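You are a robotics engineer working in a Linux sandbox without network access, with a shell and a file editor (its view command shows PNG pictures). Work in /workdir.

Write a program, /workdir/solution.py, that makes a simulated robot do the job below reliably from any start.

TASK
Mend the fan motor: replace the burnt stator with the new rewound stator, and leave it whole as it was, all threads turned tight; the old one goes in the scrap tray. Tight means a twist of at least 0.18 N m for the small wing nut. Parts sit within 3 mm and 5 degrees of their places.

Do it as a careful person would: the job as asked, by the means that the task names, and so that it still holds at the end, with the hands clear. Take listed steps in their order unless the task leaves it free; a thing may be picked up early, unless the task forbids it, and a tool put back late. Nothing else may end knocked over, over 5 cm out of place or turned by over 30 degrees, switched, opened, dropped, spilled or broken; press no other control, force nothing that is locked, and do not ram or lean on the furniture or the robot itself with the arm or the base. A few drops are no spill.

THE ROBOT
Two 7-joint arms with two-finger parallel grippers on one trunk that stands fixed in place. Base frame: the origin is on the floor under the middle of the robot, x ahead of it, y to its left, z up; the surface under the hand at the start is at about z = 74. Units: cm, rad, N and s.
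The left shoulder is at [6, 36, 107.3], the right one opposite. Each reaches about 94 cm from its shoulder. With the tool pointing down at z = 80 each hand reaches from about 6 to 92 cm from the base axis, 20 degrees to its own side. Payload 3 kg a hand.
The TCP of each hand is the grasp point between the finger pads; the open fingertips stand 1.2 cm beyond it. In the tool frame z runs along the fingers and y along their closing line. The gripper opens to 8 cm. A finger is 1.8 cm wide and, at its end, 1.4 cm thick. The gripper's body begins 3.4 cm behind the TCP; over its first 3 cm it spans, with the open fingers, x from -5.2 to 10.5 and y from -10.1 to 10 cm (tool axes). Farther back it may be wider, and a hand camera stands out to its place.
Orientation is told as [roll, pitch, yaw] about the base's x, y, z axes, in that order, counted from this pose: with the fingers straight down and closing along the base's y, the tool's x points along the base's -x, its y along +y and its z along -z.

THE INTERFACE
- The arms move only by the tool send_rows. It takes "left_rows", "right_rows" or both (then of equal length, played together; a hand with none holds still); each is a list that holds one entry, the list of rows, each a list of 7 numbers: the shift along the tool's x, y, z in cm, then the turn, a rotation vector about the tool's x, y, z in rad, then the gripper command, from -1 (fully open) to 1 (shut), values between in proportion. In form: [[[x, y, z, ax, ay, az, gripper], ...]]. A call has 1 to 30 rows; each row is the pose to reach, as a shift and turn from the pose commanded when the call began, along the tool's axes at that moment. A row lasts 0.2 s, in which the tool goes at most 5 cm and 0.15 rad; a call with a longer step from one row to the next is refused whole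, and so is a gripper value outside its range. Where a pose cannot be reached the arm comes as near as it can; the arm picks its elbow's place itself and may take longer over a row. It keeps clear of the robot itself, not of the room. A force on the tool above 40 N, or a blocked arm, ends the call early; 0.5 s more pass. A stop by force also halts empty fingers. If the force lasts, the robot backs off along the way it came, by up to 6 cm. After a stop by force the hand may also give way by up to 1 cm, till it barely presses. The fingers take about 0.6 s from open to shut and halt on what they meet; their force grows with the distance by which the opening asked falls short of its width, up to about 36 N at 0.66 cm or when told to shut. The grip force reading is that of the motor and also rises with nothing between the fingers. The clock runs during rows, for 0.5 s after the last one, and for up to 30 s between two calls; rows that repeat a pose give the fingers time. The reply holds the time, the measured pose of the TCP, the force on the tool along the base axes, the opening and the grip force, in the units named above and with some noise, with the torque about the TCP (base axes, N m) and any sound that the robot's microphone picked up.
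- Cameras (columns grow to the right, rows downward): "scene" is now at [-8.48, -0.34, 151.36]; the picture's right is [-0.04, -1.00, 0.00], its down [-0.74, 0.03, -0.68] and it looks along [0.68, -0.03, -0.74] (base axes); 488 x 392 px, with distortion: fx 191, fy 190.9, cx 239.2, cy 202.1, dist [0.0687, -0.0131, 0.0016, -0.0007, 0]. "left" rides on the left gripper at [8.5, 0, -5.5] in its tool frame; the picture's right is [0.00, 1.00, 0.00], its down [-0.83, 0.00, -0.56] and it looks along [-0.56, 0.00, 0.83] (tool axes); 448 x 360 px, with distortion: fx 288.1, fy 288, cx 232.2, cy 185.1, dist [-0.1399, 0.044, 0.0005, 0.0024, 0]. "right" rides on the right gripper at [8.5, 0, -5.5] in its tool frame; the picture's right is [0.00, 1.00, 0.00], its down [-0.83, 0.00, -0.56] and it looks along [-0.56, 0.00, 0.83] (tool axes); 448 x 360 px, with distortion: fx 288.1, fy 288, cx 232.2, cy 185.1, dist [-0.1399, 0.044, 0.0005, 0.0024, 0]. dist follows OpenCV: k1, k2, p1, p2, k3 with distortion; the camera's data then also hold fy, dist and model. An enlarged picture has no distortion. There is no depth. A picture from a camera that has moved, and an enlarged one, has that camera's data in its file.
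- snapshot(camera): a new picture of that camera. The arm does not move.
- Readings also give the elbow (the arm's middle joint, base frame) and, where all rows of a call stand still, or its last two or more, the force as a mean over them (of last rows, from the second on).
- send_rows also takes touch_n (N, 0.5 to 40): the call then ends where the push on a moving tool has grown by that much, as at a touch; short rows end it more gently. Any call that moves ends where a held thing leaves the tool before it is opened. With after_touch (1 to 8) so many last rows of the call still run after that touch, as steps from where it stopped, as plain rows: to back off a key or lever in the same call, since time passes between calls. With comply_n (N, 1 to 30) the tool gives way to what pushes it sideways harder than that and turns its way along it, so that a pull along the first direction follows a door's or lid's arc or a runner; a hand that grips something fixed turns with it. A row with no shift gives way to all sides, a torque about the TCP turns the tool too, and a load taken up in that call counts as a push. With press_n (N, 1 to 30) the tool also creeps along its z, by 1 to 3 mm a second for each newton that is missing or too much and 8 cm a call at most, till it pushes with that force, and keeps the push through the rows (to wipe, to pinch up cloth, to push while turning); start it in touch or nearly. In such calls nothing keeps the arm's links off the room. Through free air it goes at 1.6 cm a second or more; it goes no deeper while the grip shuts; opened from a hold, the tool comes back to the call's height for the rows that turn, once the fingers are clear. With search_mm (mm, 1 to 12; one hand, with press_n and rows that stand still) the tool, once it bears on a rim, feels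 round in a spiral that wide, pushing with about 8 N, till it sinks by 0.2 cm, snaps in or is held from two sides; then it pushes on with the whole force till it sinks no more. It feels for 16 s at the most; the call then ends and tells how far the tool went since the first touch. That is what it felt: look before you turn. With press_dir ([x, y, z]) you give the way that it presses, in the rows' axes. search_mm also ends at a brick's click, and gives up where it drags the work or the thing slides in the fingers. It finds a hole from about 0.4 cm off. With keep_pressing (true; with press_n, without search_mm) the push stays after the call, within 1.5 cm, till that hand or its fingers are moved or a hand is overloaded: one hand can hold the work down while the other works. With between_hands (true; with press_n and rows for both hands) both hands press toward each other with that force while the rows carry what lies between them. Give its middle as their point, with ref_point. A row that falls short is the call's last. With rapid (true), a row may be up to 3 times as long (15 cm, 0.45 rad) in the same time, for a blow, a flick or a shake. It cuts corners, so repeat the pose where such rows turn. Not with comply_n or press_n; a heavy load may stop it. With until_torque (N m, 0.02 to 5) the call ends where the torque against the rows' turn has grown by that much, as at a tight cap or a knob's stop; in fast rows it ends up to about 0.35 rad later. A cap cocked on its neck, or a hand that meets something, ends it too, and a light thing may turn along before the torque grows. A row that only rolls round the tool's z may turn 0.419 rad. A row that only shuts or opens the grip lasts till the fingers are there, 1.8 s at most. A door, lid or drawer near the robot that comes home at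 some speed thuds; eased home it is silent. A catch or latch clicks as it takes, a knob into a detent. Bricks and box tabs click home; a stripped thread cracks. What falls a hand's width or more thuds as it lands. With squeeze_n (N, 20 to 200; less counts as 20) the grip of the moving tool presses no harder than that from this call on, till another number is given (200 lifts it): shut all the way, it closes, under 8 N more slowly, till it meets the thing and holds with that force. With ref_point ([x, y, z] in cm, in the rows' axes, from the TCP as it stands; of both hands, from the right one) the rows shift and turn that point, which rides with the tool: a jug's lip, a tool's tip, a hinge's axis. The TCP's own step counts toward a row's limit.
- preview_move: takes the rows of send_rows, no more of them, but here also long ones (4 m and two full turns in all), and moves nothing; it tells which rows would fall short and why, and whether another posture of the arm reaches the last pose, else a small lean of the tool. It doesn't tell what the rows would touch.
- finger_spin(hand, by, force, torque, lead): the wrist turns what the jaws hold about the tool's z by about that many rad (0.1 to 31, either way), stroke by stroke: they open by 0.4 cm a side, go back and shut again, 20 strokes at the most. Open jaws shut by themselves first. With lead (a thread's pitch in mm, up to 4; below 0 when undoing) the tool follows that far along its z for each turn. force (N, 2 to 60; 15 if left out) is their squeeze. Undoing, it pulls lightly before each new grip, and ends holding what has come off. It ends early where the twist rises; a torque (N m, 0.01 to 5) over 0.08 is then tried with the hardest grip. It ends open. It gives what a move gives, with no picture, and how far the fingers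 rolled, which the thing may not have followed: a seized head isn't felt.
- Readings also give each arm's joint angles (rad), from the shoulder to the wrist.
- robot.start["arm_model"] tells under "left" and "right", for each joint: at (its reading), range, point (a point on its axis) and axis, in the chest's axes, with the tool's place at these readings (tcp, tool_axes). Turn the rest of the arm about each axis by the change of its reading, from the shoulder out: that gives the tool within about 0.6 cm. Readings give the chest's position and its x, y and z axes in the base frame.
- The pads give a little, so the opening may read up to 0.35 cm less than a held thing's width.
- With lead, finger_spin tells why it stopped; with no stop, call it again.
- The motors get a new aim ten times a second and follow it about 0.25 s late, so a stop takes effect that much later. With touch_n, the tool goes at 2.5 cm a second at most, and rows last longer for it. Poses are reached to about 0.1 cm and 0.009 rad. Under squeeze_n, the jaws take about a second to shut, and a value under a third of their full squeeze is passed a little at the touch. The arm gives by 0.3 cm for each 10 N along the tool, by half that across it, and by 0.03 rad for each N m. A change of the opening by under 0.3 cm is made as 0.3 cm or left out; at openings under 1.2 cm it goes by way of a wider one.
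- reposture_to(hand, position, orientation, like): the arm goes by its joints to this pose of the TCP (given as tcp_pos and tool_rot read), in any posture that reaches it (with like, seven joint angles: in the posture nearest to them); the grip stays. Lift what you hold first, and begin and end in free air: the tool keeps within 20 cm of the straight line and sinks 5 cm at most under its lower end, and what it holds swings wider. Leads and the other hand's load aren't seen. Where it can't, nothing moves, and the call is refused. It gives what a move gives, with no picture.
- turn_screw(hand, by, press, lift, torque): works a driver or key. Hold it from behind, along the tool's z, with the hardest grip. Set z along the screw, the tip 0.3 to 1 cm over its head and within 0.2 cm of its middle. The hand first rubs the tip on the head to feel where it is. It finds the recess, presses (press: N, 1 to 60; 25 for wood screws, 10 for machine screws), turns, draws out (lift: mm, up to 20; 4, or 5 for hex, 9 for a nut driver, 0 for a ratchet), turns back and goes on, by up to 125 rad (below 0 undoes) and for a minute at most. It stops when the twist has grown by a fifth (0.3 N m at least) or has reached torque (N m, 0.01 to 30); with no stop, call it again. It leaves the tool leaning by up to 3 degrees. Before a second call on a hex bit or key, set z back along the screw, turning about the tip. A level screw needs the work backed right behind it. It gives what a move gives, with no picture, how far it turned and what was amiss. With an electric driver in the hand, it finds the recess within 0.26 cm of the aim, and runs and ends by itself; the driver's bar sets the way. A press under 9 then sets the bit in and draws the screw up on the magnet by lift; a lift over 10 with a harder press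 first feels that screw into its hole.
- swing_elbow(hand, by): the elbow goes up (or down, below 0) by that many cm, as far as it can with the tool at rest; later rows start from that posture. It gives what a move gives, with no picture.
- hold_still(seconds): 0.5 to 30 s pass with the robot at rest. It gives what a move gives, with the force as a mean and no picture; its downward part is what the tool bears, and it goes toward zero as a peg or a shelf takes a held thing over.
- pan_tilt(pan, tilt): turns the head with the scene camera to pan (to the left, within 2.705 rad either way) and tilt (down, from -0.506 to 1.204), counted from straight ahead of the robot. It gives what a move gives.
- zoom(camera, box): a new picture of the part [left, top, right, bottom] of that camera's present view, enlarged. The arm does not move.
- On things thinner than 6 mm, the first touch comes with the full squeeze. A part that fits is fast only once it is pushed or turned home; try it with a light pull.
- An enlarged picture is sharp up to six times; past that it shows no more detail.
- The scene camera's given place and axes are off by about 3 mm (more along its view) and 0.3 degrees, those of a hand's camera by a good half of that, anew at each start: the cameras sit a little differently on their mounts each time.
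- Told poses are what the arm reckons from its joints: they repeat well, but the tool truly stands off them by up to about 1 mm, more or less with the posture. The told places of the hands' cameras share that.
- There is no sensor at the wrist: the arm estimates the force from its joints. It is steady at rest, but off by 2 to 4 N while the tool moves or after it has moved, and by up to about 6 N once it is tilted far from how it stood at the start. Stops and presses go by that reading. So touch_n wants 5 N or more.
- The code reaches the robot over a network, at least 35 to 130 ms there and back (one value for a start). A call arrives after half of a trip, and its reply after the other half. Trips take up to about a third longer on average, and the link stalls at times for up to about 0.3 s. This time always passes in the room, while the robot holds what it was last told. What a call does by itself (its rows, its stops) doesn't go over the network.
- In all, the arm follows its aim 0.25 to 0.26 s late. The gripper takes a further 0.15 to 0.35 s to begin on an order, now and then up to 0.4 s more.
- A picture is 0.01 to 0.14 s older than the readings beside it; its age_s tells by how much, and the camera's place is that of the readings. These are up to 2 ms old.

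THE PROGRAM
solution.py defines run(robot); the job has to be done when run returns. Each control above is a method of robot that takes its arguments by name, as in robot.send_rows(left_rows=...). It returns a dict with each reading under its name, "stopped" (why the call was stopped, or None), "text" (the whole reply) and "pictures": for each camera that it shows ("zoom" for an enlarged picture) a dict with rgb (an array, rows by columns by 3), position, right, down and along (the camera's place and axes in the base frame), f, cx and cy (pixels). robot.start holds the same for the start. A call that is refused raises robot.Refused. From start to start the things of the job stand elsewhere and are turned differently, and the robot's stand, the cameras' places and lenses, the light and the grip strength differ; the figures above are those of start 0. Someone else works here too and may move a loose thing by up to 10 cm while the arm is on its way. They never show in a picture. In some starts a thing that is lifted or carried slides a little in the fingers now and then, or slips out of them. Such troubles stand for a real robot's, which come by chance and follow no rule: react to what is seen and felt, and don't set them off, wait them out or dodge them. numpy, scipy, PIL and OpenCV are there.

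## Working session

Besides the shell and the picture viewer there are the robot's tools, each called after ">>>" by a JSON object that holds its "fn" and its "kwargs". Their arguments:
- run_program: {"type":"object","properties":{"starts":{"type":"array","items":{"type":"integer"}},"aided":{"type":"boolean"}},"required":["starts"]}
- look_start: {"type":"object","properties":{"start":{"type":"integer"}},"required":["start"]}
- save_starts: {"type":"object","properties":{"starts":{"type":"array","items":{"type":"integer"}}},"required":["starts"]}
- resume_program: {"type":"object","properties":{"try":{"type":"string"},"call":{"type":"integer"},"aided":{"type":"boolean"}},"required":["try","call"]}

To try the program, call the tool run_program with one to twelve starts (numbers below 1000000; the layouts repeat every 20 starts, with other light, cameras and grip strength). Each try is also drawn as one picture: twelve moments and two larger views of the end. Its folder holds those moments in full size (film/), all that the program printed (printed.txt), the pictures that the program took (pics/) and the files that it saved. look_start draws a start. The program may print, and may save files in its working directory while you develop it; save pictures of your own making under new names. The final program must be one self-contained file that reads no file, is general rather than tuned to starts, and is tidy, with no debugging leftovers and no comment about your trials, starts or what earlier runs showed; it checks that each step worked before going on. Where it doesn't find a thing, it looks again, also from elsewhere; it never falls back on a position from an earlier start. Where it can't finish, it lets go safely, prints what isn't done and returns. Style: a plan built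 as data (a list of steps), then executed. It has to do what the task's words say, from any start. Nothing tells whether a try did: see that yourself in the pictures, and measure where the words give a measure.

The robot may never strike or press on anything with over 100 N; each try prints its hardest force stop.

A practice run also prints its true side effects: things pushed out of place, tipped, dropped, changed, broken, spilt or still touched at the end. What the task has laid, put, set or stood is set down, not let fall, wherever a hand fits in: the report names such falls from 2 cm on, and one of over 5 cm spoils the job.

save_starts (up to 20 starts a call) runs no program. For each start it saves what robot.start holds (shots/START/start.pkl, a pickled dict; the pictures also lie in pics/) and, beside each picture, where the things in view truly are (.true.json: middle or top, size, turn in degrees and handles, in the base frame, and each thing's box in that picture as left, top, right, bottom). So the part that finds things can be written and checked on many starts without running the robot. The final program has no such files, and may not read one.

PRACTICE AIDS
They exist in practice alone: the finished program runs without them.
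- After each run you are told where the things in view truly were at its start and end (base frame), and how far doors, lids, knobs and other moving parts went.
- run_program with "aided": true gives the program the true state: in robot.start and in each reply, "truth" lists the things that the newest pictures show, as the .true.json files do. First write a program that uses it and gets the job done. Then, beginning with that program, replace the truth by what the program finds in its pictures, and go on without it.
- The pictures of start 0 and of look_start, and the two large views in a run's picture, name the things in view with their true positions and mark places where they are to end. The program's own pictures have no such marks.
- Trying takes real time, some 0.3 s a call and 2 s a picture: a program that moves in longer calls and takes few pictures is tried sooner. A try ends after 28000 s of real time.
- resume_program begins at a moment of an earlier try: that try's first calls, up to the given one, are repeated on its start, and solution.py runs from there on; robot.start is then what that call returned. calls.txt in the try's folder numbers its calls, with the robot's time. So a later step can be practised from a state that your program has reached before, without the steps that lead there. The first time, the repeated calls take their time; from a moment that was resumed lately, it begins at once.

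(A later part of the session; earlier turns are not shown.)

```bash
cd /workdir; cat src/b_shapes.py; cat src/x_truth.py
```

```text
# ---------------------------------------------------------------- the things

STUD_ANGLES = (0.0, 120 * DEG, 240 * DEG)
STUD_RADIUS = 8.0
STUD_TOP = 9.8
SHAFT_TOP = 11.7
CORE_TOP = 3.5
CAN = vec(3.1, 0, 0)
NUT_SEAT, NUT_FREE, PITCH = 8.5, 9.1, 0.1
LEAN = 45 * DEG


class Shape:
    def __init__(self, columns, size, grip=None, grip_width=0.0, opening=0.0, grip_yaws=None, lean=0.0, seat=0.0, entry=0.0):
        self.columns, self.size, self.grip, self.grip_width, self.opening = columns, size, grip, grip_width, opening
        self.grip_yaws, self.lean, self.seat, self.entry = grip_yaws, lean, seat, entry


def studs(radius, top):
    return [(*(STUD_RADIUS * toward(angle))[:2], radius, top) for angle in STUD_ANGLES]


SHAPES = {
    'housing': Shape([(0, 0, 9.0, 5.2), (0, 0, 6.9, 6.6), (0, 11, 2.2, 2.5), (0, -11, 2.2, 2.5), *studs(0.3, STUD_TOP)], 10.0),
    'stator': Shape([(0, 0, 5.2, CORE_TOP), (0, 0, 0.75, SHAFT_TOP)], 7.5, vec(0, 0, 10.2), 1.5, 4.0, seat=3.0, entry=6.8),
    'bearing': Shape([(0, 0, 1.75, 1.1)], 2.4, vec(0, 0, 1.58), 3.4, 5.2, lean=LEAN, seat=7.2, entry=14.7),
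    'ring': Shape([(0, 0, 1.5, 0.7)], 2.2, vec(0, 0, 1.58), 2.9, 4.8, lean=LEAN, seat=8.3, entry=14.7),
    'cover': Shape([(0, 0, 7.2, 3.5), (0, 0, 2.3, 5.0), *studs(1.0, 3.3)], 9.5, vec(0, 0, 4.95), 4.55, 6.5, lean=LEAN, seat=5.2, entry=11.2),
    'capacitor': Shape([(0, 0, 1.2, 1.3), (3.1, 0, 1.45, 5.2)], 4.5, CAN + up(3.4), 2.7, 4.6, (0.0,), seat=10.2, entry=14.7),
    'nut': Shape([(0, 0, 1.7, 1.8)], 2.3, vec(0, 0, 2.0), 3.3, 4.6, (90 * DEG, -90 * DEG), seat=NUT_FREE, entry=STUD_TOP),
    'tray': Shape([(x, y, 2.0, 3.0) for x in np.arange(-6, 7, 2) for y in np.arange(-6.5, 7, 1.85) if max(abs(x), abs(y)) > 5.9], 13.0),
    'block': Shape([(x, y, 2.5, 2.6) for x in (-3, 0, 3) for y in (-3, 0, 3)], 8.0),
    'leaflet': Shape([(x + 1.5, y, 1.5, min(2 * x + 1.5, 26.5)) for x in range(18) for y in range(-20, 21)], 25.0),
}


class Thing:
    def __init__(self, name, kind, pose, mounted=False):
        self.name, self.kind, self.shape, self.pose, self.mounted = name, kind, SHAPES[kind], pose, mounted

    def underside(self):
        """Points all over the thing's footprint, in its own frame."""
        turn = np.array([toward(a) for a in np.arange(0, 2 * np.pi, 0.15)])
        return np.vstack([(x, y, 0) + r * turn for x, y, radius, _ in self.shape.columns for r in np.arange(radius, 0, -0.6)])


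class Terrain:
    """The heights of everything on the bench, each thing grown sideways by a margin."""
    CELL, LOW, CELLS = 0.2, vec(-10, -100), (650, 1000)

    def __init__(self, things, table, margin):
        self.height = np.full(self.CELLS, table, np.float32)
        columns = [(thing.pose @ vec(x, y, top), radius) for thing in things for x, y, radius, top in thing.shape.columns]
        for top, radius in sorted(columns, key=lambda column: column[0][2]):
            row, column = np.round((top[:2] - self.LOW) / self.CELL).astype(int)
            cv2.circle(self.height, (int(column), int(row)), round((radius + margin) / self.CELL), float(max(top[2], table)), -1)

    def overlap(self, points):
        """How far the points would have to rise to be above it all."""
        cells = np.clip(np.round((points[:, :2] - self.LOW) / self.CELL).astype(int), 0, np.array(self.CELLS) - 1)
        return float((self.height[cells[:, 0], cells[:, 1]] - points[:, 2]).max())


# ---- development only: perception from the truth, recording pictures
import pickle
NAMES={'housing':'motor housing','capacitor':'clip-on capacitor','cover':'top cover','thrust ring':'thrust ring','bearing':'upper bearing','burnt stator':'burnt stator','rewound stator':'rewound stator','tray':'scrap tray','block':'stator rest block','leaflet':'motor leaflet'}
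LOOKS=[]; SEEN={}
def project(pic, P):
    P = np.atleast_2d(np.asarray(P, float)) - pic['position']
    x = P @ pic['right'] / (P @ pic['along']); y = P @ pic['down'] / (P @ pic['along'])
    if pic.get('dist') is not None:
        k1, k2, p1, p2, k3 = pic['dist']; r2 = x*x+y*y
        f = 1 + k1*r2 + k2*r2**2 + k3*r2**3
        x, y = x*f + 2*p1*x*y + p2*(r2+2*x*x), y*f + p1*(r2+2*y*y) + 2*p2*x*y
    return np.stack([pic['cx'] + pic['f']*x, pic['cy'] + pic.get('fy', pic['f'])*y], -1)
def true_pose(truth,thing):
    c=[t for t in truth if t['name']==NAMES.get(thing.name,'small wing nut')]
    if not c: return None,None
    t=min(c,key=lambda t:norm(vec(*t['centre'])-thing.pose.p))
    p=vec(*t['centre']); yaw=(t['yaw']+90)*DEG
    h={'housing':6.0,'stator':5.85,'bearing':.55,'ring':.35,'cover':2.5,'capacitor':2.6,'nut':.9,'tray':1.5,'block':1.3,'leaflet':13.3}[thing.kind]
    p[2]=(p[2]+np.mean(t['foot_top_z']))/2-h
    if thing.kind=='cover': p-=0.93*toward(yaw)
    if thing.kind=='capacitor': yaw-=np.pi/2; p-=1.72*toward(yaw)
    if thing.kind=='nut': yaw=wrap(yaw-np.pi/2,thing.pose.yaw,np.pi)
    if thing.kind=='leaflet': p-=9.65*toward(yaw)
    return upright(p,yaw),t
class Eyes:
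    def __init__(s,link,arms):
        s.link=link; s.mount={}; s.arms=arms
        for a in arms:
            pic=link.readings['pictures'][a.side]
            s.mount[a.side]=(a.pose.inv()@Pose(pic['position'],np.array([pic['right'],pic['down'],pic['along']]).T),pic)
    def zoom(s,a,P,rad,tag,thing=None,things=()):
        m,pic=s.mount[a.side]; M=a.pose@m
        cam=dict(pic,position=M.p,right=M.R[:,0],down=M.R[:,1],along=M.R[:,2])
        u,v=project(cam,P)[0]; H,W=pic['rgb'].shape[:2]
        h=np.clip(pic['f']*rad/norm(P-M.p),H/12,H/2); k=h*W/H
        u=np.clip(u,k,W-k); v=np.clip(v,h,H-h)
        rep=s.link.call('zoom',camera=a.side,box=[float(b) for b in (u-k,v-h,u+k,v+h)])
        LOOKS.append(dict(tag=tag,hand=a.side,pic=rep['pictures']['zoom'],p=a.pose.p,R=a.pose.R,width=a.width,truth=rep.get('truth'),clock=s.link.readings['clock'],name=thing and thing.name,things={t.name:(t.kind,t.pose.p,t.pose.R,t.mounted) for t in things}))
        for t in rep['truth']:
            if 'nut' in t['name']: continue
            o=SEEN.get(t['name']); SEEN[t['name']]=t
            if o and norm(vec(*o.get('centre',o.get('top')))-t.get('centre',t.get('top')))>0.6 and (not thing or NAMES.get(thing.name)!=t['name']): print('   MOVED',s.link.readings['clock'],t['name'],o.get('centre'),'->',t.get('centre'),t.get('tilt'))
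        return rep['truth']
    def calibrate(s,a):
        for y in (-4.9,4.9): s.zoom(a,a.pose@vec(0.9,y,-0.2),2.2,'finger')
    def on_bench(s,p,r): return p[0]-r>s.edge
    def measure(s,a,thing,things,held=False,spun=False,sliding=False):
        mid={'housing':6,'stator':5,'cover':3.5,'capacitor':2,'tray':1}.get(thing.kind,0.7)
        T=s.zoom(a,thing.pose@(up(mid)+(CAN/2.5 if thing.kind=='capacitor' else 0)),thing.shape.size,'held' if held else 'sliding' if sliding else 'look',thing,things)
        if thing.kind=='stator' and not held: s.zoom(a,thing.pose@up(SHAFT_TOP),1.6,'shaft',thing,things)
        pose,t=true_pose(T,thing)
        if pose is None: print('   unseen',thing.name); return None
        d=pose.p-thing.pose.p
        print(f"   see {s.link.readings['clock']} {a.side[0]} {'held ' if held else ''}{thing.name} {np.round(pose.p,2)} yaw {pose.yaw/DEG:.0f} tilt {t['tilt']} d={np.round(d,2)} w={a.width} F={a.force}")
        if t['tilt']>25 or norm(d)>3: return None
        return pose
    def stud(s,a,job,nut):
        T=s.zoom(a,job.place_of(nut).p+up(1.0),2.3,'stud',job.housing,job.things.values())
        pose,t=true_pose(T,job.housing)
        if pose: job.housing.pose=pose
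    def search(s,job,thing):
        for a in s.arms: job.rest(a)
        rep=s.link.call('snapshot',camera='scene'); LOOKS.append(dict(tag='search',pic=rep['pictures']['scene'],truth=rep['truth']))
        a=s.arms[int(thing.pose.p[1]<0)]
        job.travel(a,hand_pose(level(thing.pose.p)+up(97),a.sign*90*DEG,34*DEG),8)
        T=s.zoom(a,level(thing.pose.p)+up(74),30,'search',thing,job.things.values())
        others=[t.pose.p for t in job.things.values() if t is not thing and t.kind=='nut']
        T=[t for t in rep['truth']+T if 'nut' not in t['name'] or all(norm(o-t['centre'])>1.5 for o in others)]
        pose,t=true_pose(T,thing); print('   FOUND',t)
        if pose is None: return False
        s.zoom(a,vec(*t['centre']),thing.shape.size*1.3,'found',thing,job.things.values())
        if t['tilt']>25: raise SystemError('tipped')
        thing.pose=pose; thing.mounted=norm(level(pose.p-job.place_of(thing).p))<0.5 if thing.name in job.places else False
        return True
    def survey(s,job):
        T0=s.link.robot.start['truth']
        for a in s.arms: a.go(a.pose.moved(up(max(0,102-a.pose.p[2])))); job.rest(a)
        rep=s.link.call('snapshot',camera='scene'); LOOKS.append(dict(tag='scene',pic=rep['pictures']['scene'],truth=rep['truth']))
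        T=T0+rep['truth']
        for t in T: SEEN[t['name']]=t
        def add(name,kind,T,pose=None,mounted=False):
            th=Thing(name,kind,pose or Pose(),mounted)
            if pose is None: th.pose=true_pose(T,th)[0]
            if th.pose is not None: job.things[name]=th
        for n,k in (('housing','housing'),('tray','tray'),('block','block'),('leaflet','leaflet'),('rewound stator','stator')): add(n,k,T)
        H=job.housing.pose; s.edge=H.p[0]-23.5
        pic=rep['pictures']['scene']; uv=project(pic,[H.p+vec(x,y,0) for x in(-25,25) for y in (-45,45)])
        lo,hi=uv.min(0),uv.max(0); c=(lo+hi)/2; k=max((hi-lo)[0]/2,(hi-lo)[1]/2*488/392); box=[max(c[0]-k,0),max(c[1]-k*392/488,0),min(c[0]+k,488),min(c[1]+k*392/488,392)]
        rep=s.link.call('zoom',camera='scene',box=[float(b) for b in box]); LOOKS.append(dict(tag='scenezoom',pic=rep['pictures']['zoom'],truth=rep['truth']))
        add('cover','cover',T,H@upright(up(5.2)),True); add('capacitor','capacitor',T,H@upright(up(10.2),240*DEG),True)
        add('burnt stator','stator',T,H@upright(up(3)),True); add('bearing','bearing',T,H@upright(up(7.2)),True); add('thrust ring','ring',T,H@upright(up(8.3)),True)
        for n,a in zip(('first','second','third'),STUD_ANGLES): add(n+' nut','nut',T,H@upright(8*toward(a)+up(8.5),90*DEG),True)
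        a=s.arms[0]
        job.travel(a,hand_pose(H.p+vec(0,2,24),90*DEG,LEAN))
        s.zoom(a,H.p+up(8),11,'survey',job.housing,job.things.values())
        s.zoom(a,H.p+up(8),30,'survey',job.housing,job.things.values())
_send=Arm.send
def send(self,poses,**o):
    try: return _send(self,poses,**o)
    finally:
        r=self.link.readings
        if o or r['stopped']: print(f"      {r['clock']} {self.side[0]} {list(o.items())[:1]} p={self.pose.p} yaw={self.pose.yaw/DEG:.1f} F={self.force} Tz={self.read('ft_torque')[2]} w={self.width}",(r['stopped'] or '')[:110])
Arm.send=send
_twist=Job.twist
def twist(self,arm,readings=4):
    v=[round(self.link.call('hold_still',seconds=0.5)[f'{arm.side}_ft_torque'][2],2) for _ in range(readings)]
    print('      twist',v,f'yaw {arm.pose.yaw/DEG:.1f}'); return np.mean(v)
Job.twist=twist
_choose=Job.choose
def choose(self,thing,targets,ways=None):
    a,h,t=_choose(self,thing,targets,ways)
    print(f"   choose {thing.name} {a.side} yaw {(thing.pose@h).yaw/DEG:.0f} -> {np.round(t.p-level(self.housing.pose.p),1)} yaw {(t@h).yaw/DEG:.0f}")
    return a,h,t
Job.choose=choose
_run=run
def run(robot):
    try: _run(robot)
    except SystemError as e: print('ABORT',e)
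    finally: pickle.dump(dict(looks=LOOKS,start=robot.start),open('looks.pkl','wb'))
import builtins
_LOG=open('log.txt','w')
def print(*a):
    builtins.print(*a,file=_LOG,flush=True)
    if str(a[0]).startswith(('Not done','ABORT')): builtins.print(str(a)[:100])
```

```bash
cd /workdir; cat src/d_job.py
```

```text
# ---------------------------------------------------------------- the work

MARGINS = (2.0, 1.2, 0.6, 0.25)


class Job:
    def __init__(self, robot):
        self.link = Link(robot)
        self.arms = [Arm(self.link, 'left'), Arm(self.link, 'right')]
        self.eyes = Eyes(self.link, self.arms)
        self.things = {}
        self.places = {}
        self.table = 74.0
        self.loose = set()

    # ---- where things are

    @property
    def housing(self):
        return self.things['housing']

    def terrain(self, margin, without=()):
        loads = [arm.load for arm in self.arms]
        return Terrain([t for t in self.things.values() if t not in without and t not in loads], self.table, margin)

    def place_of(self, thing):
        """Where the thing belongs in the motor."""
        return self.housing.pose @ self.places[thing.name]

    def measure(self, arm, thing, **options):
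        """Finds the thing anew with that hand's camera."""
        pose = self.eyes.measure(arm, thing, list(self.things.values()), **options)
        if pose is None:
            return False
        if thing is self.housing:
            for other in self.things.values():
                if other.mounted:
                    other.pose = pose @ thing.pose.inv() @ other.pose
        thing.pose = pose
        return True

    def measure_load(self, arm):
        """Sees how the thing sits in the fingers."""
        arm.load.pose = arm.pose @ arm.hold.inv()
        if not self.measure(arm, arm.load, held=True):
            raise Trouble(f'the {arm.load.name} is not seen in the fingers')
        arm.hold = arm.load.pose.inv() @ arm.pose

    # ---- moving about

    def other(self, arm):
        return self.arms[arm is self.arms[0]]

    def travel(self, arm, goal, opening=None):
        """Goes to the goal, no higher over the things than it has to."""
        if goal is not arm.home:
            self.rest(self.other(arm))
        points = hand_points(max(arm.width, opening or 0))
        if arm.load:
            points = np.vstack([points, arm.hold.inv() @ arm.load.underside()])
        terrain = self.terrain(1.2)
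        route = arm.route(arm.pose, goal)
        need = np.array([pose.p[2] + terrain.overlap(pose @ points) + 1.2 for pose in route])
        apart = abs(np.arange(len(route))[:, None] - np.arange(len(route)))
        heights = (need - 0.8 * np.maximum(apart - 4, 0)).max(1)
        route = [pose.moved(up(max(height - pose.p[2], 0))) for pose, height in zip(route, heights)]
        if route[0].p[2] > arm.pose.p[2] + 0.3:
            arm.go(route[0], 2.5)
        if opening is not None:
            arm.opening = opening
        arm.follow(route[2:-1:2] + route[-1:], 3.5)
        if route[-1].p[2] > goal.p[2] + 0.1:
            arm.go(goal, 1.5)

    def rest(self, arm):
        far, bent = arm.pose.gap(arm.home)
        if far > 3 or bent > 0.2:
            self.travel(arm, arm.home)

    def effort(self, arm, pose):
        """How awkward the pose is for the arm, or None if it is not worth asking for."""
        leaning = pose.R[2, 2] > -0.87 and pose.R[2, 0] > 0
        yaw = arm.yaw_of(pose) * arm.sign / DEG
        awkward = abs(yaw - 90) / 45 if leaning else abs(yaw + 30) / 135
        stretch = norm(level(pose.p - arm.shoulder))
        if awkward > 1.01 or stretch > 80 or pose.p[1] * arm.sign < -28:
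            return None
        return awkward ** 2 + stretch / 30

    def grips(self, thing):
        """Ways to hold the thing: tool poses in its own frame."""
        shape = thing.shape
        yaws = shape.grip_yaws or np.arange(0, 360, 10) * DEG - thing.pose.yaw
        return [hand_pose(shape.grip, yaw, shape.lean) for yaw in yaws]

    def choose(self, thing, targets, ways=None):
        """An arm, a hold and one of the targets, with room for the hand at both ends."""
        hand = hand_points(thing.shape.opening)
        body = thing.underside()
        ways = ways or [(arm, hold) for arm in self.arms for hold in self.grips(thing)]
        for margin in MARGINS:
            terrain, options = self.terrain(margin, [thing]), []
            for arm, hold in ways:
                source = thing.pose @ hold
                effort = 0 if arm.load else self.effort(arm, source)
                if effort is None or (not arm.load and terrain.overlap(source @ hand) > -0.2):
                    continue
                for cost, target in targets:
                    more = self.effort(arm, target @ hold)
                    if more is not None:
                        options.append((effort + more + cost, arm, hold, target))
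            asked = 0
            for _, arm, hold, target in sorted(options, key=lambda option: option[0]):
                if terrain.overlap(target @ hold @ hand) > -0.2:
                    continue
                if target.p[2] < self.table + 0.2 and terrain.overlap(target @ body) > 0.3:
                    continue
                source, goal = thing.pose @ hold, target @ hold
                if arm.reaches([source.moved(up(8)), source, source.moved(up(8)), goal.moved(up(8)), goal]):
                    return arm, hold, target
                asked += 1
                if asked > 6:
                    break
        raise Trouble(f'no hand has room to move the {thing.name}')

    def spots(self, thing):
        """Places on the mat before the motor, with their costs."""
        middle, spots = self.housing.pose.p, []
        radius = max(np.hypot(x, y) + r for x, y, r, _ in thing.shape.columns)
        for x in np.arange(-21, -12.5, 2):
            for y in np.arange(-40, 41, 2.5):
                point = vec(middle[0] + x, middle[1] + y, self.table)
                if self.eyes.on_bench(point, radius + (0.5 if radius > 6 else 4)):
                    cost = norm(level(point - thing.pose.p)) / 15
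                    spots += [(cost + abs(turn) / 3, upright(point, thing.pose.yaw + turn)) for turn in np.arange(-90, 91, 30) * DEG]
        return spots

    def seats(self, thing):
        """The thing's place in the motor, in each of the turns that it may have there."""
        place = self.place_of(thing)
        turns = [0.0] if thing.kind in ('cover', 'capacitor') else np.arange(-180, 180, 15) * DEG
        return [(0.0, place.turned(turn)) for turn in turns]

    # ---- taking and setting down

    def find(self, thing):
        """Looks for a thing that is not where it was."""
        if not self.eyes.search(self, thing):
            raise Trouble(f'the {thing.name} is not to be seen')

    def look_down_on(self, arm, thing, hold):
        """Hovers over the hold and measures the thing from there."""
        before = thing.pose
        self.travel(arm, (thing.pose @ hold).moved(up(self.hover(thing))), thing.shape.opening)
        if not self.measure(arm, thing):
            self.find(thing)
        far, bent = before.gap(thing.pose)
        return far < 1.2 and abs(thing.pose.tilt - before.tilt) < 6 * DEG and (bent < 15 * DEG or not thing.shape.grip_yaws)

    def hover(self, thing):
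        if thing.mounted and thing.shape.lean:
            return self.housing.pose.p[2] + 18.5 - thing.pose.p[2] - thing.shape.grip[2]
        return {'nut': 4.5, 'cover': 9.0}.get(thing.kind, 6.5)

    def approach(self, thing, targets):
        """Brings a hand over the thing, ready to take it to one of the targets."""
        for _ in range(4):
            arm, hold, target = self.choose(thing, targets(thing))
            if self.look_down_on(arm, thing, hold):
                return arm, hold, target
        raise Trouble(f'the {thing.name} is not where it was seen')

    def grasp(self, arm, thing, hold):
        pose = thing.pose @ hold
        if thing.pose.tilt < 6 * DEG:
            pose = hand_pose(pose.p, pose.yaw, thing.shape.lean)
        arm.go(pose.moved(up(2.2)), 1.5)
        if arm.go(pose.moved(up(0.25)), 0.5, touch_n=12):
            raise Trouble(f'the fingers met something at the {thing.name}')
        arm.settle(pose, 0.07)
        arm.set_fingers(0)
        if abs(arm.width - thing.shape.grip_width) > 0.3:
            raise Trouble(f'the fingers missed the {thing.name}')
        arm.load, arm.hold = thing, thing.pose.inv() @ arm.pose

    def lift(self, arm):
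        """Draws the load straight up, off whatever it sits on."""
        thing = arm.load
        clear = self.housing.pose.p[2] + thing.shape.entry + 0.8 - thing.pose.p[2] if thing.mounted else 3.0
        start = arm.pose
        arm.go(start.moved(up(0.8)), 0.3)
        arm.go(start.moved(up(max(clear, 1.5))), 1.2)
        thing.mounted = False
        self.measure_load(arm)

    def release(self, arm):
        thing, opening = arm.load, arm.load.shape.opening
        thing.pose, arm.load = arm.pose @ arm.hold.inv(), None
        arm.set_fingers(opening)
        arm.shift(up(self.hover(thing)))
        return self.measure(arm, thing)

    def set_down(self, arm, target):
        thing = arm.load
        self.travel(arm, (target @ arm.hold).moved(up(1.5)))
        self.measure_load(arm)
        goal = target @ arm.hold
        arm.go(goal.moved(up(0.8)), 0.7)
        touched = arm.go(goal.moved(up(-0.6)), 0.2, touch_n=6)
        if arm.pose.p[2] > goal.p[2] + 0.35 and touched:
            touched = arm.go(goal.moved(up(-0.6)), 0.2, touch_n=8)
        if arm.pose.p[2] > goal.p[2] + 0.35:
            raise Trouble(f'the {thing.name} met something above the mat')
        if not self.release(arm):
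            self.find(thing)

    def lay_aside(self, arm):
        _, _, target = self.choose(arm.load, self.spots(arm.load), [(arm, arm.hold)])
        self.set_down(arm, target)

    # ---- steps of stripping the motor

    def survey(self):
        for arm in self.arms:
            self.eyes.calibrate(arm)
        self.eyes.survey(self)
        for thing in self.things.values():
            if thing.mounted:
                self.places[thing.name] = self.housing.pose.inv() @ thing.pose
        self.places['rewound stator'] = self.places['burnt stator']

    def take_off(self, name):
        thing = self.things[name]
        arm, hold, _ = self.approach(thing, self.spots)
        self.grasp(arm, thing, hold)
        self.lift(arm)
        self.lay_aside(arm)

    def nut_hand(self, nut):
        """An arm, and the middle of the yaws in which its hand clears the shaft over that stud."""
        place = self.place_of(nut)
        outward = np.arctan2(*(place.p - self.housing.pose.p)[1::-1])
        options = []
        for arm in self.arms:
            for middle in (outward, outward + np.pi):
                poses = [hand_pose(place.p + up(2), middle + turn * DEG) for turn in (0, -65, 65)]
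                efforts = [self.effort(arm, pose) for pose in poses]
                if None not in efforts:
                    options.append((efforts[0] / 4 + norm(level(place.p - arm.shoulder)) / 10, arm, middle, poses))
        for _, arm, middle, poses in sorted(options, key=lambda option: option[0]):
            if arm.reaches(poses):
                return arm, middle
        raise Trouble(f'no hand can work the {nut.name}')

    def see_nut(self, arm, nut, yaw):
        """Measures a nut on its stud, and tells how high it sits."""
        place = self.place_of(nut)
        self.travel(arm, hand_pose(place.p + up(6.2), yaw), nut.shape.opening)
        if not self.measure(arm, nut, spun=True):
            raise Trouble(f'the {nut.name} is not seen on its stud')
        return nut.pose.p[2] - self.housing.pose.p[2]

    def crank(self, arm, nut, middle, angle):
        """Runs the nut along its thread, with the shut fingers circling the stud behind a wing."""
        way, stud = np.sign(angle), nut.pose.p
        wing = wrap(nut.pose.yaw, 0, np.pi)
        first, last = wing - way * 90 * DEG, wing + angle - way * 60 * DEG
        yaw = wrap(last, middle, np.pi)
        yaw = middle + np.clip(yaw - middle, -62 * DEG, 62 * DEG)
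        circle = []
        for phase in np.linspace(first, last, int(abs(last - first) / (30 * DEG)) + 2):
            radii = np.linspace(1, 3.2, 111)
            beyond = np.maximum(radii[:, None] * abs(toward(phase - yaw))[:2] - (0.9, 1.4), 0)
            radius = radii[np.argmax(norm(beyond) >= 1.0)]
            rise = np.clip(stud[2] + PITCH * (phase - first) / (2 * np.pi) - self.housing.pose.p[2], NUT_SEAT, NUT_FREE)
            circle.append(hand_pose(level(stud) + radius * toward(phase) + up(self.housing.pose.p[2] + rise + 2.05), yaw))
        arm.opening = 0
        arm.go(circle[0].moved(up(4.5)))
        arm.go(circle[0], 1.2)
        arm.follow(circle[1:] + [circle[-1], circle[-1].moved(up(2))])
        nut.pose = upright(level(stud) + up(circle[-1].p[2] - 2.05), wing + angle)

    def clamp_nut(self, arm, nut, yaw):
        pose = hand_pose(nut.pose.p + up(2.1), yaw)
        arm.go(pose.moved(up(4)))
        arm.go(pose.moved(up(0.3)), 1.0)
        arm.settle(pose, 0.07)
        arm.set_fingers(0)
        return arm.pose

    def unscrew(self, name):
        nut = self.things[name]
        if not nut.mounted:
            return self.take_off(name)
        arm, middle = self.nut_hand(nut)
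        height = self.see_nut(arm, nut, middle - 25 * DEG)
        if name not in self.loose:
            yaw = wrap(nut.pose.yaw, middle - 19 * DEG, 90 * DEG)
            stroke = min(58 * DEG, middle + 64 * DEG - yaw)
            start = self.clamp_nut(arm, nut, yaw)
            arm.go(start.turned(stroke), turn=0.1)
            arm.set_fingers(nut.shape.opening)
            arm.shift(up(2.5))
            nut.pose = nut.pose.turned(stroke)
            self.loose.add(name)
        for _ in range(3):
            turns = np.ceil((NUT_FREE - height) / PITCH - 0.5)
            self.crank(arm, nut, middle, 2 * np.pi * max(turns, 1) + (middle + 100 * DEG - nut.pose.yaw) % np.pi)
            height = self.see_nut(arm, nut, middle + 10 * DEG)
            yaw = wrap(nut.pose.yaw + 90 * DEG, middle, np.pi)
            if height > NUT_FREE - 0.15 and abs(yaw - middle) < 60 * DEG:
                self.grasp(arm, nut, nut.pose.inv() @ hand_pose(nut.pose @ nut.shape.grip, yaw))
                self.lift(arm)
                return self.lay_aside(arm)
        raise Trouble(f'the {name} does not come up its stud')

    def pulling_hands(self, bearing):
        """The arm and the hold that pull the bearing, and the pose in which the other holds the stator down."""
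        stator, options = self.things['burnt stator'], []
        for margin in MARGINS:
            terrain = self.terrain(margin, [bearing, stator])
            for arm in self.arms:
                for aside in np.arange(-30, 31, 5) * DEG:
                    yaw = arm.sign * 90 * DEG + aside
                    pull = hand_pose(bearing.pose.p + up(1.05), yaw, LEAN)
                    push = hand_pose(stator.pose.p + up(CORE_TOP + 1.5) - 4.3 * toward(yaw), yaw, -40 * DEG)
                    poses = [(pull.turned(turn), bearing.shape.opening) for turn in (-8 * DEG, 0, 8 * DEG)]
                    poses += [(push.moved(far * (up(0.8) - toward(yaw))), 0) for far in (0, 2, 4, 7)]
                    if all(terrain.overlap(pose @ hand_points(opening)) < 0 for pose, opening in poses):
                        options.append((abs(aside) - margin, arm, pull, push))
        for _, arm, pull, push in sorted(options, key=lambda option: option[0])[:8]:
            if arm.reaches([pull.moved(up(8)), pull]) and self.other(arm).reaches([push.moved(up(8)), push]):
                return arm, pull, push
        raise Trouble('there is no room for both hands at the bearing')

    def pull_off(self, name):
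        """Twists the bearing up the shaft while the other hand holds the stator down."""
        bearing = self.things[name]
        if not bearing.mounted:
            return self.take_off(name)
        arm, pull, push = self.pulling_hands(bearing)
        helper, away = self.other(arm), up(0.8) - toward(pull.yaw)
        self.travel(helper, push.moved(12 * away + up(4)), 0)
        helper.home, home = helper.pose, helper.home
        try:
            before = bearing.pose.p
            self.look_down_on(arm, bearing, bearing.pose.inv() @ pull)
            pull, push = pull.moved(bearing.pose.p - before), push.moved(level(bearing.pose.p - before))
            arm.go(pull.moved(up(2.5)), 1.5)
            helper.follow([push.moved(4 * away + up(0.8)), push.moved(up(0.8))], 1.5)
            helper.go(push.moved(up(-0.8)), 0.3, touch_n=6)
            self.grasp(arm, bearing, bearing.pose.inv() @ pull)
            helper.press(8)
            self.twist_up(arm, helper, bearing)
        finally:
            helper.home = home
            helper.follow([helper.pose.moved(up(0.8)), helper.pose.moved(12 * away + up(1.5))], 2.0)
        self.lay_aside(arm)

    def twist_up(self, arm, helper, bearing):
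        top, yaw = self.housing.pose.p[2] + bearing.shape.entry, arm.pose.yaw
        rows = 8
        for _ in range(14):
            start = hand_pose(arm.pose.p, yaw, LEAN)
            arm.load = None
            try:
                arm.send([start.moved(up(0.11 * k)).turned(8 * DEG * np.sin(k * np.pi / 2)) for k in range(1, rows + 1)])
            except Trouble:
                helper.press(8)
            held = abs(arm.width - bearing.shape.grip_width) < 0.3
            bearing.pose = upright((arm.pose @ arm.hold.inv()).p, bearing.pose.yaw)
            if not self.measure(arm, bearing, sliding=True):
                raise Trouble('the bearing is not seen on the shaft')
            arm.hold = bearing.pose.inv() @ arm.pose
            if held and bearing.pose.p[2] > top + 0.2:
                arm.load, bearing.mounted = bearing, False
                return
            rows = 20 if arm.hold.p[2] < 1.2 else 8
            if not held or arm.hold.p[2] > 1.55:
                arm.set_fingers(bearing.shape.opening)
                height = max(bearing.pose.p[2] + 0.7, self.place_of(bearing).p[2] + 1.05)
                arm.settle(hand_pose(level(bearing.pose.p) + up(height), yaw, LEAN), 0.1)
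                arm.set_fingers(0)
                arm.hold = bearing.pose.inv() @ arm.pose
        raise Trouble('the bearing does not come off')

    def scrap(self, name):
        stator, tray = self.things[name], self.things['tray']

        def in_tray(_):
            return [(0.0, upright(tray.pose.p + up(0.4), turn * DEG)) for turn in range(0, 360, 15)]

        arm, hold, target = self.choose(stator, in_tray(stator))
        self.travel(arm, (target @ hold).moved(up(11)))
        if not self.measure(arm, tray):
            self.find(tray)
        arm, hold, target = self.approach(stator, in_tray)
        self.grasp(arm, stator, hold)
        self.lift(arm)
        self.set_down(arm, target)
        if not self.measure(arm, tray) or norm(level(stator.pose.p - tray.pose.p)) > 4.5:
            raise Trouble('the burnt stator is not in the tray')

    # ---- steps of building it up

    def see_seat(self, arm, thing, pose):
        """Measures the housing and the shaft with the hand turned as it will be for fitting the thing."""
        self.travel(arm, Pose(level(pose.p) + up(self.housing.pose.p[2] + 21), pose.R))
        if not self.measure(arm, self.housing):
            raise Trouble('the housing is not seen')
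        if thing.kind not in ('stator', 'nut') and not self.measure(arm, self.things['rewound stator']):
            raise Trouble('the shaft is not seen')

    def seat_of(self, thing, yaw):
        """The thing's place as the shaft stands now."""
        place = self.place_of(thing)
        axis = place.p if thing.kind in ('stator', 'nut') else self.things['rewound stator'].pose @ up(SHAFT_TOP)
        return upright(level(axis) + up(place.p[2]), place.yaw if thing.kind in ('cover', 'capacitor') else yaw)

    def line_up(self, arm, seat, height):
        """Holds the load upright and right over its seat."""
        for _ in range(3):
            goal = Pose(level(seat.p) + up(height), seat.R) @ arm.hold
            arm.go(goal, 1.0)
            arm.settle(goal)
            self.measure_load(arm)
            if norm(level(arm.load.pose.p - seat.p)) < 0.06 and arm.load.pose.gap(seat)[1] < 0.7 * DEG:
                return

    def lower_onto(self, arm, seat, depth):
        """Lowers the load to that height over its seat, feeling for the way in where it meets a rim."""
        for newtons in (10, 12, 16, None):
            short = (arm.pose @ arm.hold.inv()).p[2] - seat.p[2] - depth
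            arm.shift(up(-short - 0.25), 0.35, touch_n=7)
            if (arm.pose @ arm.hold.inv()).p[2] < seat.p[2] + depth + 0.2:
                return
            if newtons:
                arm.press(newtons, 3, search_mm=3)
                self.measure_load(arm)
        raise Trouble(f'the {arm.load.name} does not go home')

    def bring_over_seat(self, thing):
        arm, hold, target = self.choose(thing, self.seats(thing))
        self.see_seat(arm, thing, target @ hold)
        arm, hold, target = self.approach(thing, self.seats)
        self.grasp(arm, thing, hold)
        self.lift(arm)
        seat = self.seat_of(thing, target.yaw)
        height = self.housing.pose.p[2] + thing.shape.entry + 0.5
        self.travel(arm, Pose(level(seat.p) + up(height + 0.7), seat.R) @ arm.hold)
        self.line_up(arm, seat, height)
        thing.mounted = True
        return arm, seat

    def check_seated(self, thing):
        place = self.place_of(thing)
        if abs(thing.pose.p[2] - place.p[2]) > 0.25 or norm(level(thing.pose.p - place.p)) > 0.4:
            raise Trouble(f'the {thing.name} does not sit in its place')

    def fit(self, name):
        thing = self.things[name]
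        arm, seat = self.bring_over_seat(thing)
        self.lower_onto(arm, seat, 0)
        if not self.release(arm):
            raise Trouble(f'the {name} is not seen in the motor')
        self.check_seated(thing)

    def push_on(self, name):
        """Fits the bearing, which may drag on the shaft all the way down."""
        bearing = self.things[name]
        arm, seat = self.bring_over_seat(bearing)
        top, yaw = self.housing.pose.p[2] + bearing.shape.entry, arm.pose.yaw
        arm.shift(up(-1.3), 0.25, touch_n=7)
        if (arm.pose @ arm.hold.inv()).p[2] > top - 0.25:
            arm.press(12, 3, search_mm=3)
        for _ in range(8):
            self.measure_load(arm)
            short = bearing.pose.p[2] - seat.p[2]
            if short < 0.7 or arm.hold.p[2] < 0.5 or arm.shift(up(-min(short - 0.3, 1.3)), 0.4, touch_n=28):
                break
        bearing.pose, arm.load = arm.pose @ arm.hold.inv(), None
        if bearing.pose.p[2] > top - 0.5:
            arm.load = bearing
            raise Trouble('the bearing does not start on the shaft')
        arm.set_fingers(bearing.shape.opening)
        above = hand_pose(level(bearing.pose.p) + 0.2 * toward(yaw) + up(bearing.pose.p[2] + 3.1), yaw, LEAN)
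        arm.go(above, 1.0)
        arm.set_fingers(2.0)
        home = seat.p[2] + 1.1 + 1.48
        arm.shift(up(home - 1.2 - arm.pose.p[2]), 0.3, touch_n=30)
        bearing.pose = seat.moved(up(arm.pose.p[2] - home))
        arm.shift(up(1.2))
        arm.set_fingers(bearing.shape.opening)
        arm.go(Pose(level(seat.p) + up(top + 3.8), arm.pose.R), 2.0)
        if not self.measure(arm, bearing, sliding=True):
            raise Trouble('the bearing is not seen on the shaft')
        self.check_seated(bearing)

    def screw_on(self, name):
        nut = self.things[name]
        arm, middle = self.nut_hand(nut)
        if not nut.mounted:
            self.start_nut(arm, nut, middle)
        height = self.see_nut(arm, nut, middle - 55 * DEG)
        if abs(height - NUT_FREE) > 0.2 and name in self.loose:
            raise Trouble(f'the {name} does not sit on its stud')
        if name in self.loose:
            self.loose.discard(name)
            self.crank(arm, nut, middle, -2 * np.pi * (NUT_FREE - NUT_SEAT) / PITCH + 27 * DEG)
        self.tighten(arm, nut, middle)

    def start_nut(self, arm, nut, middle):
        place, yaw = self.place_of(nut), middle - 55 * DEG

        def on_stud(_):
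            return [(0.0, upright(place.p + up(NUT_FREE - NUT_SEAT), yaw + turn * DEG)) for turn in (-90, 90)]

        for turn in (45, -55):
            self.travel(arm, hand_pose(place.p + up(6.2), middle + turn * DEG), nut.shape.opening)
            self.eyes.stud(arm, self, nut)
        for _ in range(4):
            ways = [(arm, hold) for hold in self.grips(nut)]
            _, hold, target = self.choose(nut, on_stud(nut), ways)
            if self.look_down_on(arm, nut, hold):
                break
        self.grasp(arm, nut, hold)
        self.lift(arm)
        seat = upright(self.place_of(nut).p + up(NUT_FREE - NUT_SEAT), target.yaw)
        height = self.housing.pose.p[2] + STUD_TOP + 0.5
        self.travel(arm, Pose(level(seat.p) + up(height + 0.7), seat.R) @ arm.hold)
        self.eyes.stud(arm, self, nut)
        self.line_up(arm, seat, height)
        nut.mounted = True
        self.lower_onto(arm, seat, 0.1)
        self.release(arm)

    def twist(self, arm, readings=4):
        """The torque about the vertical, as a mean of several readings."""
        return np.mean([self.link.call('hold_still', seconds=0.5)[f'{arm.side}_ft_torque'][2] for _ in range(readings)])

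    def tighten(self, arm, nut, middle):
        for _ in range(8):
            self.see_nut(arm, nut, middle + 55 * DEG)
            yaw = wrap(nut.pose.yaw, middle + 19 * DEG, 90 * DEG)
            if abs(wrap(nut.pose.yaw, middle, np.pi) - middle - 25 * DEG) < 39 * DEG:
                yaw = wrap(nut.pose.yaw, middle, np.pi)
            start = self.clamp_nut(arm, nut, yaw)
            rest, tight = self.twist(arm), False
            while not tight and wrap(arm.pose.yaw, middle) > middle - 58 * DEG:
                stroke = wrap(arm.pose.yaw, middle) - middle + 64 * DEG
                arm.go(arm.pose.turned(-min(stroke, 55 * DEG)), turn=2 * DEG, until_torque=0.25)
                tight = self.twist(arm) - rest > 0.3
            nut.pose = nut.pose.turned(arm.pose.yaw - start.yaw)
            arm.set_fingers(nut.shape.opening)
            arm.shift(up(2.5))
            if tight:
                if self.see_nut(arm, nut, middle + 25 * DEG) > NUT_SEAT + 0.2:
                    raise Trouble(f'the {nut.name} binds above the cover')
                return
        raise Trouble(f'the {nut.name} does not come tight')

    def clear_hands(self):
        for arm in self.arms:
            self.rest(arm)

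    def recover(self):
        """Gets the hands free and clear after a mishap, and finds what was dropped."""
        for arm in self.arms:
            thing = arm.load
            if thing and abs(arm.width - thing.shape.grip_width) < 0.45:
                thing.pose = arm.pose @ arm.hold.inv()
                self.lift(arm)
                self.lay_aside(arm)
            elif thing:
                thing.pose, arm.load = arm.pose @ arm.hold.inv(), None
                arm.set_fingers(thing.shape.opening)
                self.find(thing)
            elif arm.pose.gap(arm.home)[0] > 3:
                arm.set_fingers(min(arm.width + 1.5, 8))


PLAN = [
    (Job.survey,),
    (Job.take_off, 'capacitor'),
    (Job.unscrew, 'third nut'),
    (Job.unscrew, 'first nut'),
    (Job.unscrew, 'second nut'),
    (Job.take_off, 'cover'),
    (Job.take_off, 'thrust ring'),
    (Job.pull_off, 'bearing'),
    (Job.scrap, 'burnt stator'),
    (Job.fit, 'rewound stator'),
    (Job.push_on, 'bearing'),
    (Job.fit, 'thrust ring'),
    (Job.fit, 'cover'),
    (Job.screw_on, 'second nut'),
    (Job.screw_on, 'first nut'),
    (Job.screw_on, 'third nut'),
    (Job.fit, 'capacitor'),
    (Job.clear_hands,),
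]


def title(step):
    return ' '.join([step[0].__name__.replace('_', ' '), *step[1:]])


def attempt(job, step, tries=4):
    for _ in range(tries):
        try:
            step[0](job, *step[1:])
            return True
        except Trouble as trouble:
            print(f'{title(step)}: {trouble}')
        try:
            job.recover()
        except Trouble as trouble:
            print(f'{title(step)}, recovering: {trouble}')
    return False


def run(robot):
    job = Job(robot)
    for number, step in enumerate(PLAN):
        if not attempt(job, step):
            print('Not done: ' + '; '.join(title(step) for step in PLAN[number:]))
            return
        print(f'done: {title(step)}')
```

```bash
cd /workdir; cat dev/fake.py; ls runs | tail -30
```

```text
"""kinematic stand-in for the robot, to shake out logic errors offline"""
import sys,pickle,numpy as np,json,glob,os
sys.path.insert(0,'/workdir')
from scipy.spatial.transform import Rotation as Rot
import solution as S
from solution import Pose,vec,up,level,norm,DEG,toward,upright,wrap
H={'housing':6.0,'stator':5.85,'bearing':.55,'ring':.35,'cover':2.5,'capacitor':2.6,'nut':.9,'tray':1.5,'block':1.3,'leaflet':13.3}
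class Fake:
    class Refused(Exception): pass
    def __init__(s,n):
        s.start=pickle.load(open(f'/workdir/shots/{n}/start.pkl','rb')); s.t=0
        T={}
        for f in glob.glob(f'/workdir/shots/{n}/pics/*.true.json'):
            d=json.load(open(f))
            for t in (d if isinstance(d,list) else d.get('things',d.get('truth'))): T[t['name']]=t
        C=vec(*T['motor housing']['centre'][:2],74); s.C=C; s.o=[]
        def add(n,k,p): s.o.append(dict(name=n,kind=k,pose=p))
        add('motor housing','housing',upright(C)); add('burnt stator','stator',upright(C+up(3))); add('upper bearing','bearing',upright(C+up(7.2))); add('thrust ring','ring',upright(C+up(8.3))); add('top cover','cover',upright(C+up(5.2))); add('clip-on capacitor','capacitor',upright(C+up(10.2),240*DEG))
        for a in S.STUD_ANGLES: add('small wing nut','nut',upright(C+8*toward(a)+up(8.5),90*DEG))
        for n,k in (('rewound stator','stator'),('stator rest block','block'),('scrap tray','tray')):
            t=T[n]; add(n,k,upright(vec(*t['centre'][:2],t['foot_top_z'][0]),(t['yaw']+90)*DEG))
        t=T.get('motor leaflet',dict(centre=C+vec(26,0,0),yaw=-90)); y=(t['yaw']+90)*DEG; add('motor leaflet','leaflet',upright(vec(*t['centre'][:2],74)-9.65*toward(y),y))
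        s.a={h:dict(pose=Pose(s.start[h+'_tcp_pos'],Rot.from_euler('xyz',s.start[h+'_tool_rot']).as_matrix()@S.FINGERS_DOWN),w=8.0,held=None,tq=0) for h in('left','right')}
        s.start['truth']=s.truth(); s.calls=0
    def truth(s):
        out=[]
        for o in s.o:
            P=o['pose']; c=P.p+up(H[o['kind']]); y=P.yaw
            if o['kind']=='cover': c=c+0.93*toward(y)
            if o['kind']=='capacitor': c=c+1.72*toward(y); y+=np.pi/2
            if o['kind']=='nut': y+=np.pi/2
            if o['kind']=='leaflet': c=c+9.65*toward(y)
            out.append(dict(name=o['name'],centre=list(c),yaw=y/DEG-90,tilt=round(P.tilt/DEG),foot_top_z=[c[2]-1,c[2]+1]))
        return out
    def reply(s,stop=None):
        r=dict(clock=round(s.t,1),stopped=stop,text='')
        for h,a in s.a.items():
            r.update({h+'_tcp_pos':list(a['pose'].p),h+'_tool_rot':list(Rot.from_matrix(a['pose'].R@S.FINGERS_DOWN).as_euler('xyz')),h+'_grip_width':a['w'],h+'_wrist_force':[0,0,0],h+'_ft_torque':[0,0,a['tq']]})
        return r
    def hold_still(s,seconds): s.t+=seconds; return s.reply()
    def preview_move(s,**k): return dict(text='every row is in reach')
    def zoom(s,camera,box): return dict(pictures=dict(zoom=None),truth=s.truth())
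    def snapshot(s,camera): return dict(pictures=s.start['pictures'],truth=s.truth())
    def floor(s,o):
        P=o['pose']; r=norm(level(P.p-s.C))
        if r<1: return 74+S.SHAPES[o['kind']].seat
        if abs(r-8)<0.5 and o['kind']=='nut': return 83.1
        return 74
    def send_rows(s,left_rows=None,right_rows=None,**k):
        h='left' if left_rows else 'right'; rows=(left_rows or right_rows)[0]; a=s.a[h]; P0=a['pose']; last=Pose(); s.calls+=1; s.t+=0.5
        assert 1<=len(rows)<=30
        for r in rows:
            q=Pose(r[:3],S.spin(r[3:6])); far,bent=last.gap(q); last=q; s.t+=0.2
            if far>5 or bent>0.15: raise s.Refused(f'step {far} {bent}')
            old=a['pose']; P=a['pose']=P0@q; want=4*(1-r[6])
            if a['held'] and want>a['w']: a['held']=None; a['tq']=0
            if not a['held']:
                if want<a['w'] and want==0:
                    for o in s.o:
                        sh=S.SHAPES[o['kind']]
                        if sh.grip is not None and norm(o['pose']@sh.grip-P.p)<(0.95 if o['kind']=='bearing' else 0.5) and (o['kind']!='bearing' or norm(s.o[3]['pose'].p-o['pose'].p)>2) and a['w']>sh.grip_width: a['held']=(o,P.inv()@o['pose']); want=sh.grip_width
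                a['w']=want
            if a['held']:
                o,g=a['held']; new=P@g
                if o['kind']=='nut' and abs(norm(level(new.p-s.C))-8)<.3 and new.p[2]<82.7 and new.p[2]>82:
                    d=wrap(new.yaw-o['pose'].yaw); new=Pose(o['pose'].p+up(d/2/np.pi*0.1),new.R); a['tq']=max(0,(82.5-new.p[2])*40)
                    o['pose']=new
                    if 'until_torque' in k and a['tq']>k['until_torque'] : return s.reply('twist')
                    continue
                o['pose']=new; f=s.floor(o)
                if new.p[2]<f-1e-3 and 'touch_n' in k:
                    o['pose']=new.moved(up(f-new.p[2])); a['pose']=P.moved(up(f-new.p[2])); return s.reply('changed by as much as was asked')
            elif a['w']==0:
                for o in s.o:
                    d=P.p-o['pose'].p; d0=old.p-o['pose'].p
                    if o['kind']=='nut' and norm(d[:2])<3.2 and d[2]<2.6 and d0[2]<2.6:
                        ph=np.arctan2(d[1],d[0]); dp=wrap(ph-np.arctan2(d0[1],d0[0]))
                        if abs(dp)<1e-4: continue
                        lead=wrap(o['pose'].yaw-ph,np.sign(dp)*np.pi/2-dp,np.pi); push=np.sign(dp)*60*DEG-lead
                        if push*dp>0: o['pose']=o['pose'].turned(push); o['pose'].p[2]=min(83.1,o['pose'].p[2]+push/2/np.pi*0.1)
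            elif a['w']==2.0 and 'touch_n' in k and P.p[2]<81.2+2.58:
                a['pose']=P.moved(up(81.2+2.58-P.p[2])); s.o[2]['pose'].p[2]=81.2; return s.reply('as was asked')
        return s.reply()
if __name__=='__main__':
    for n in sys.argv[1:]:
        f=Fake(int(n)); S.print('START',n); S.run(f); print(n,'time',round(f.t),'calls',f.calls)
002_start0
003_start0
004_start0
005_start0
006_start0
007_start0
008_start0
009_start0
010_start0
011_start0
012_start0
013_start0
014_start0
015_start0
015_start10
016_start0
017_start0
018_start0
019_start0
020_start0
021_start0
022_start1
022_start10
022_start8
```

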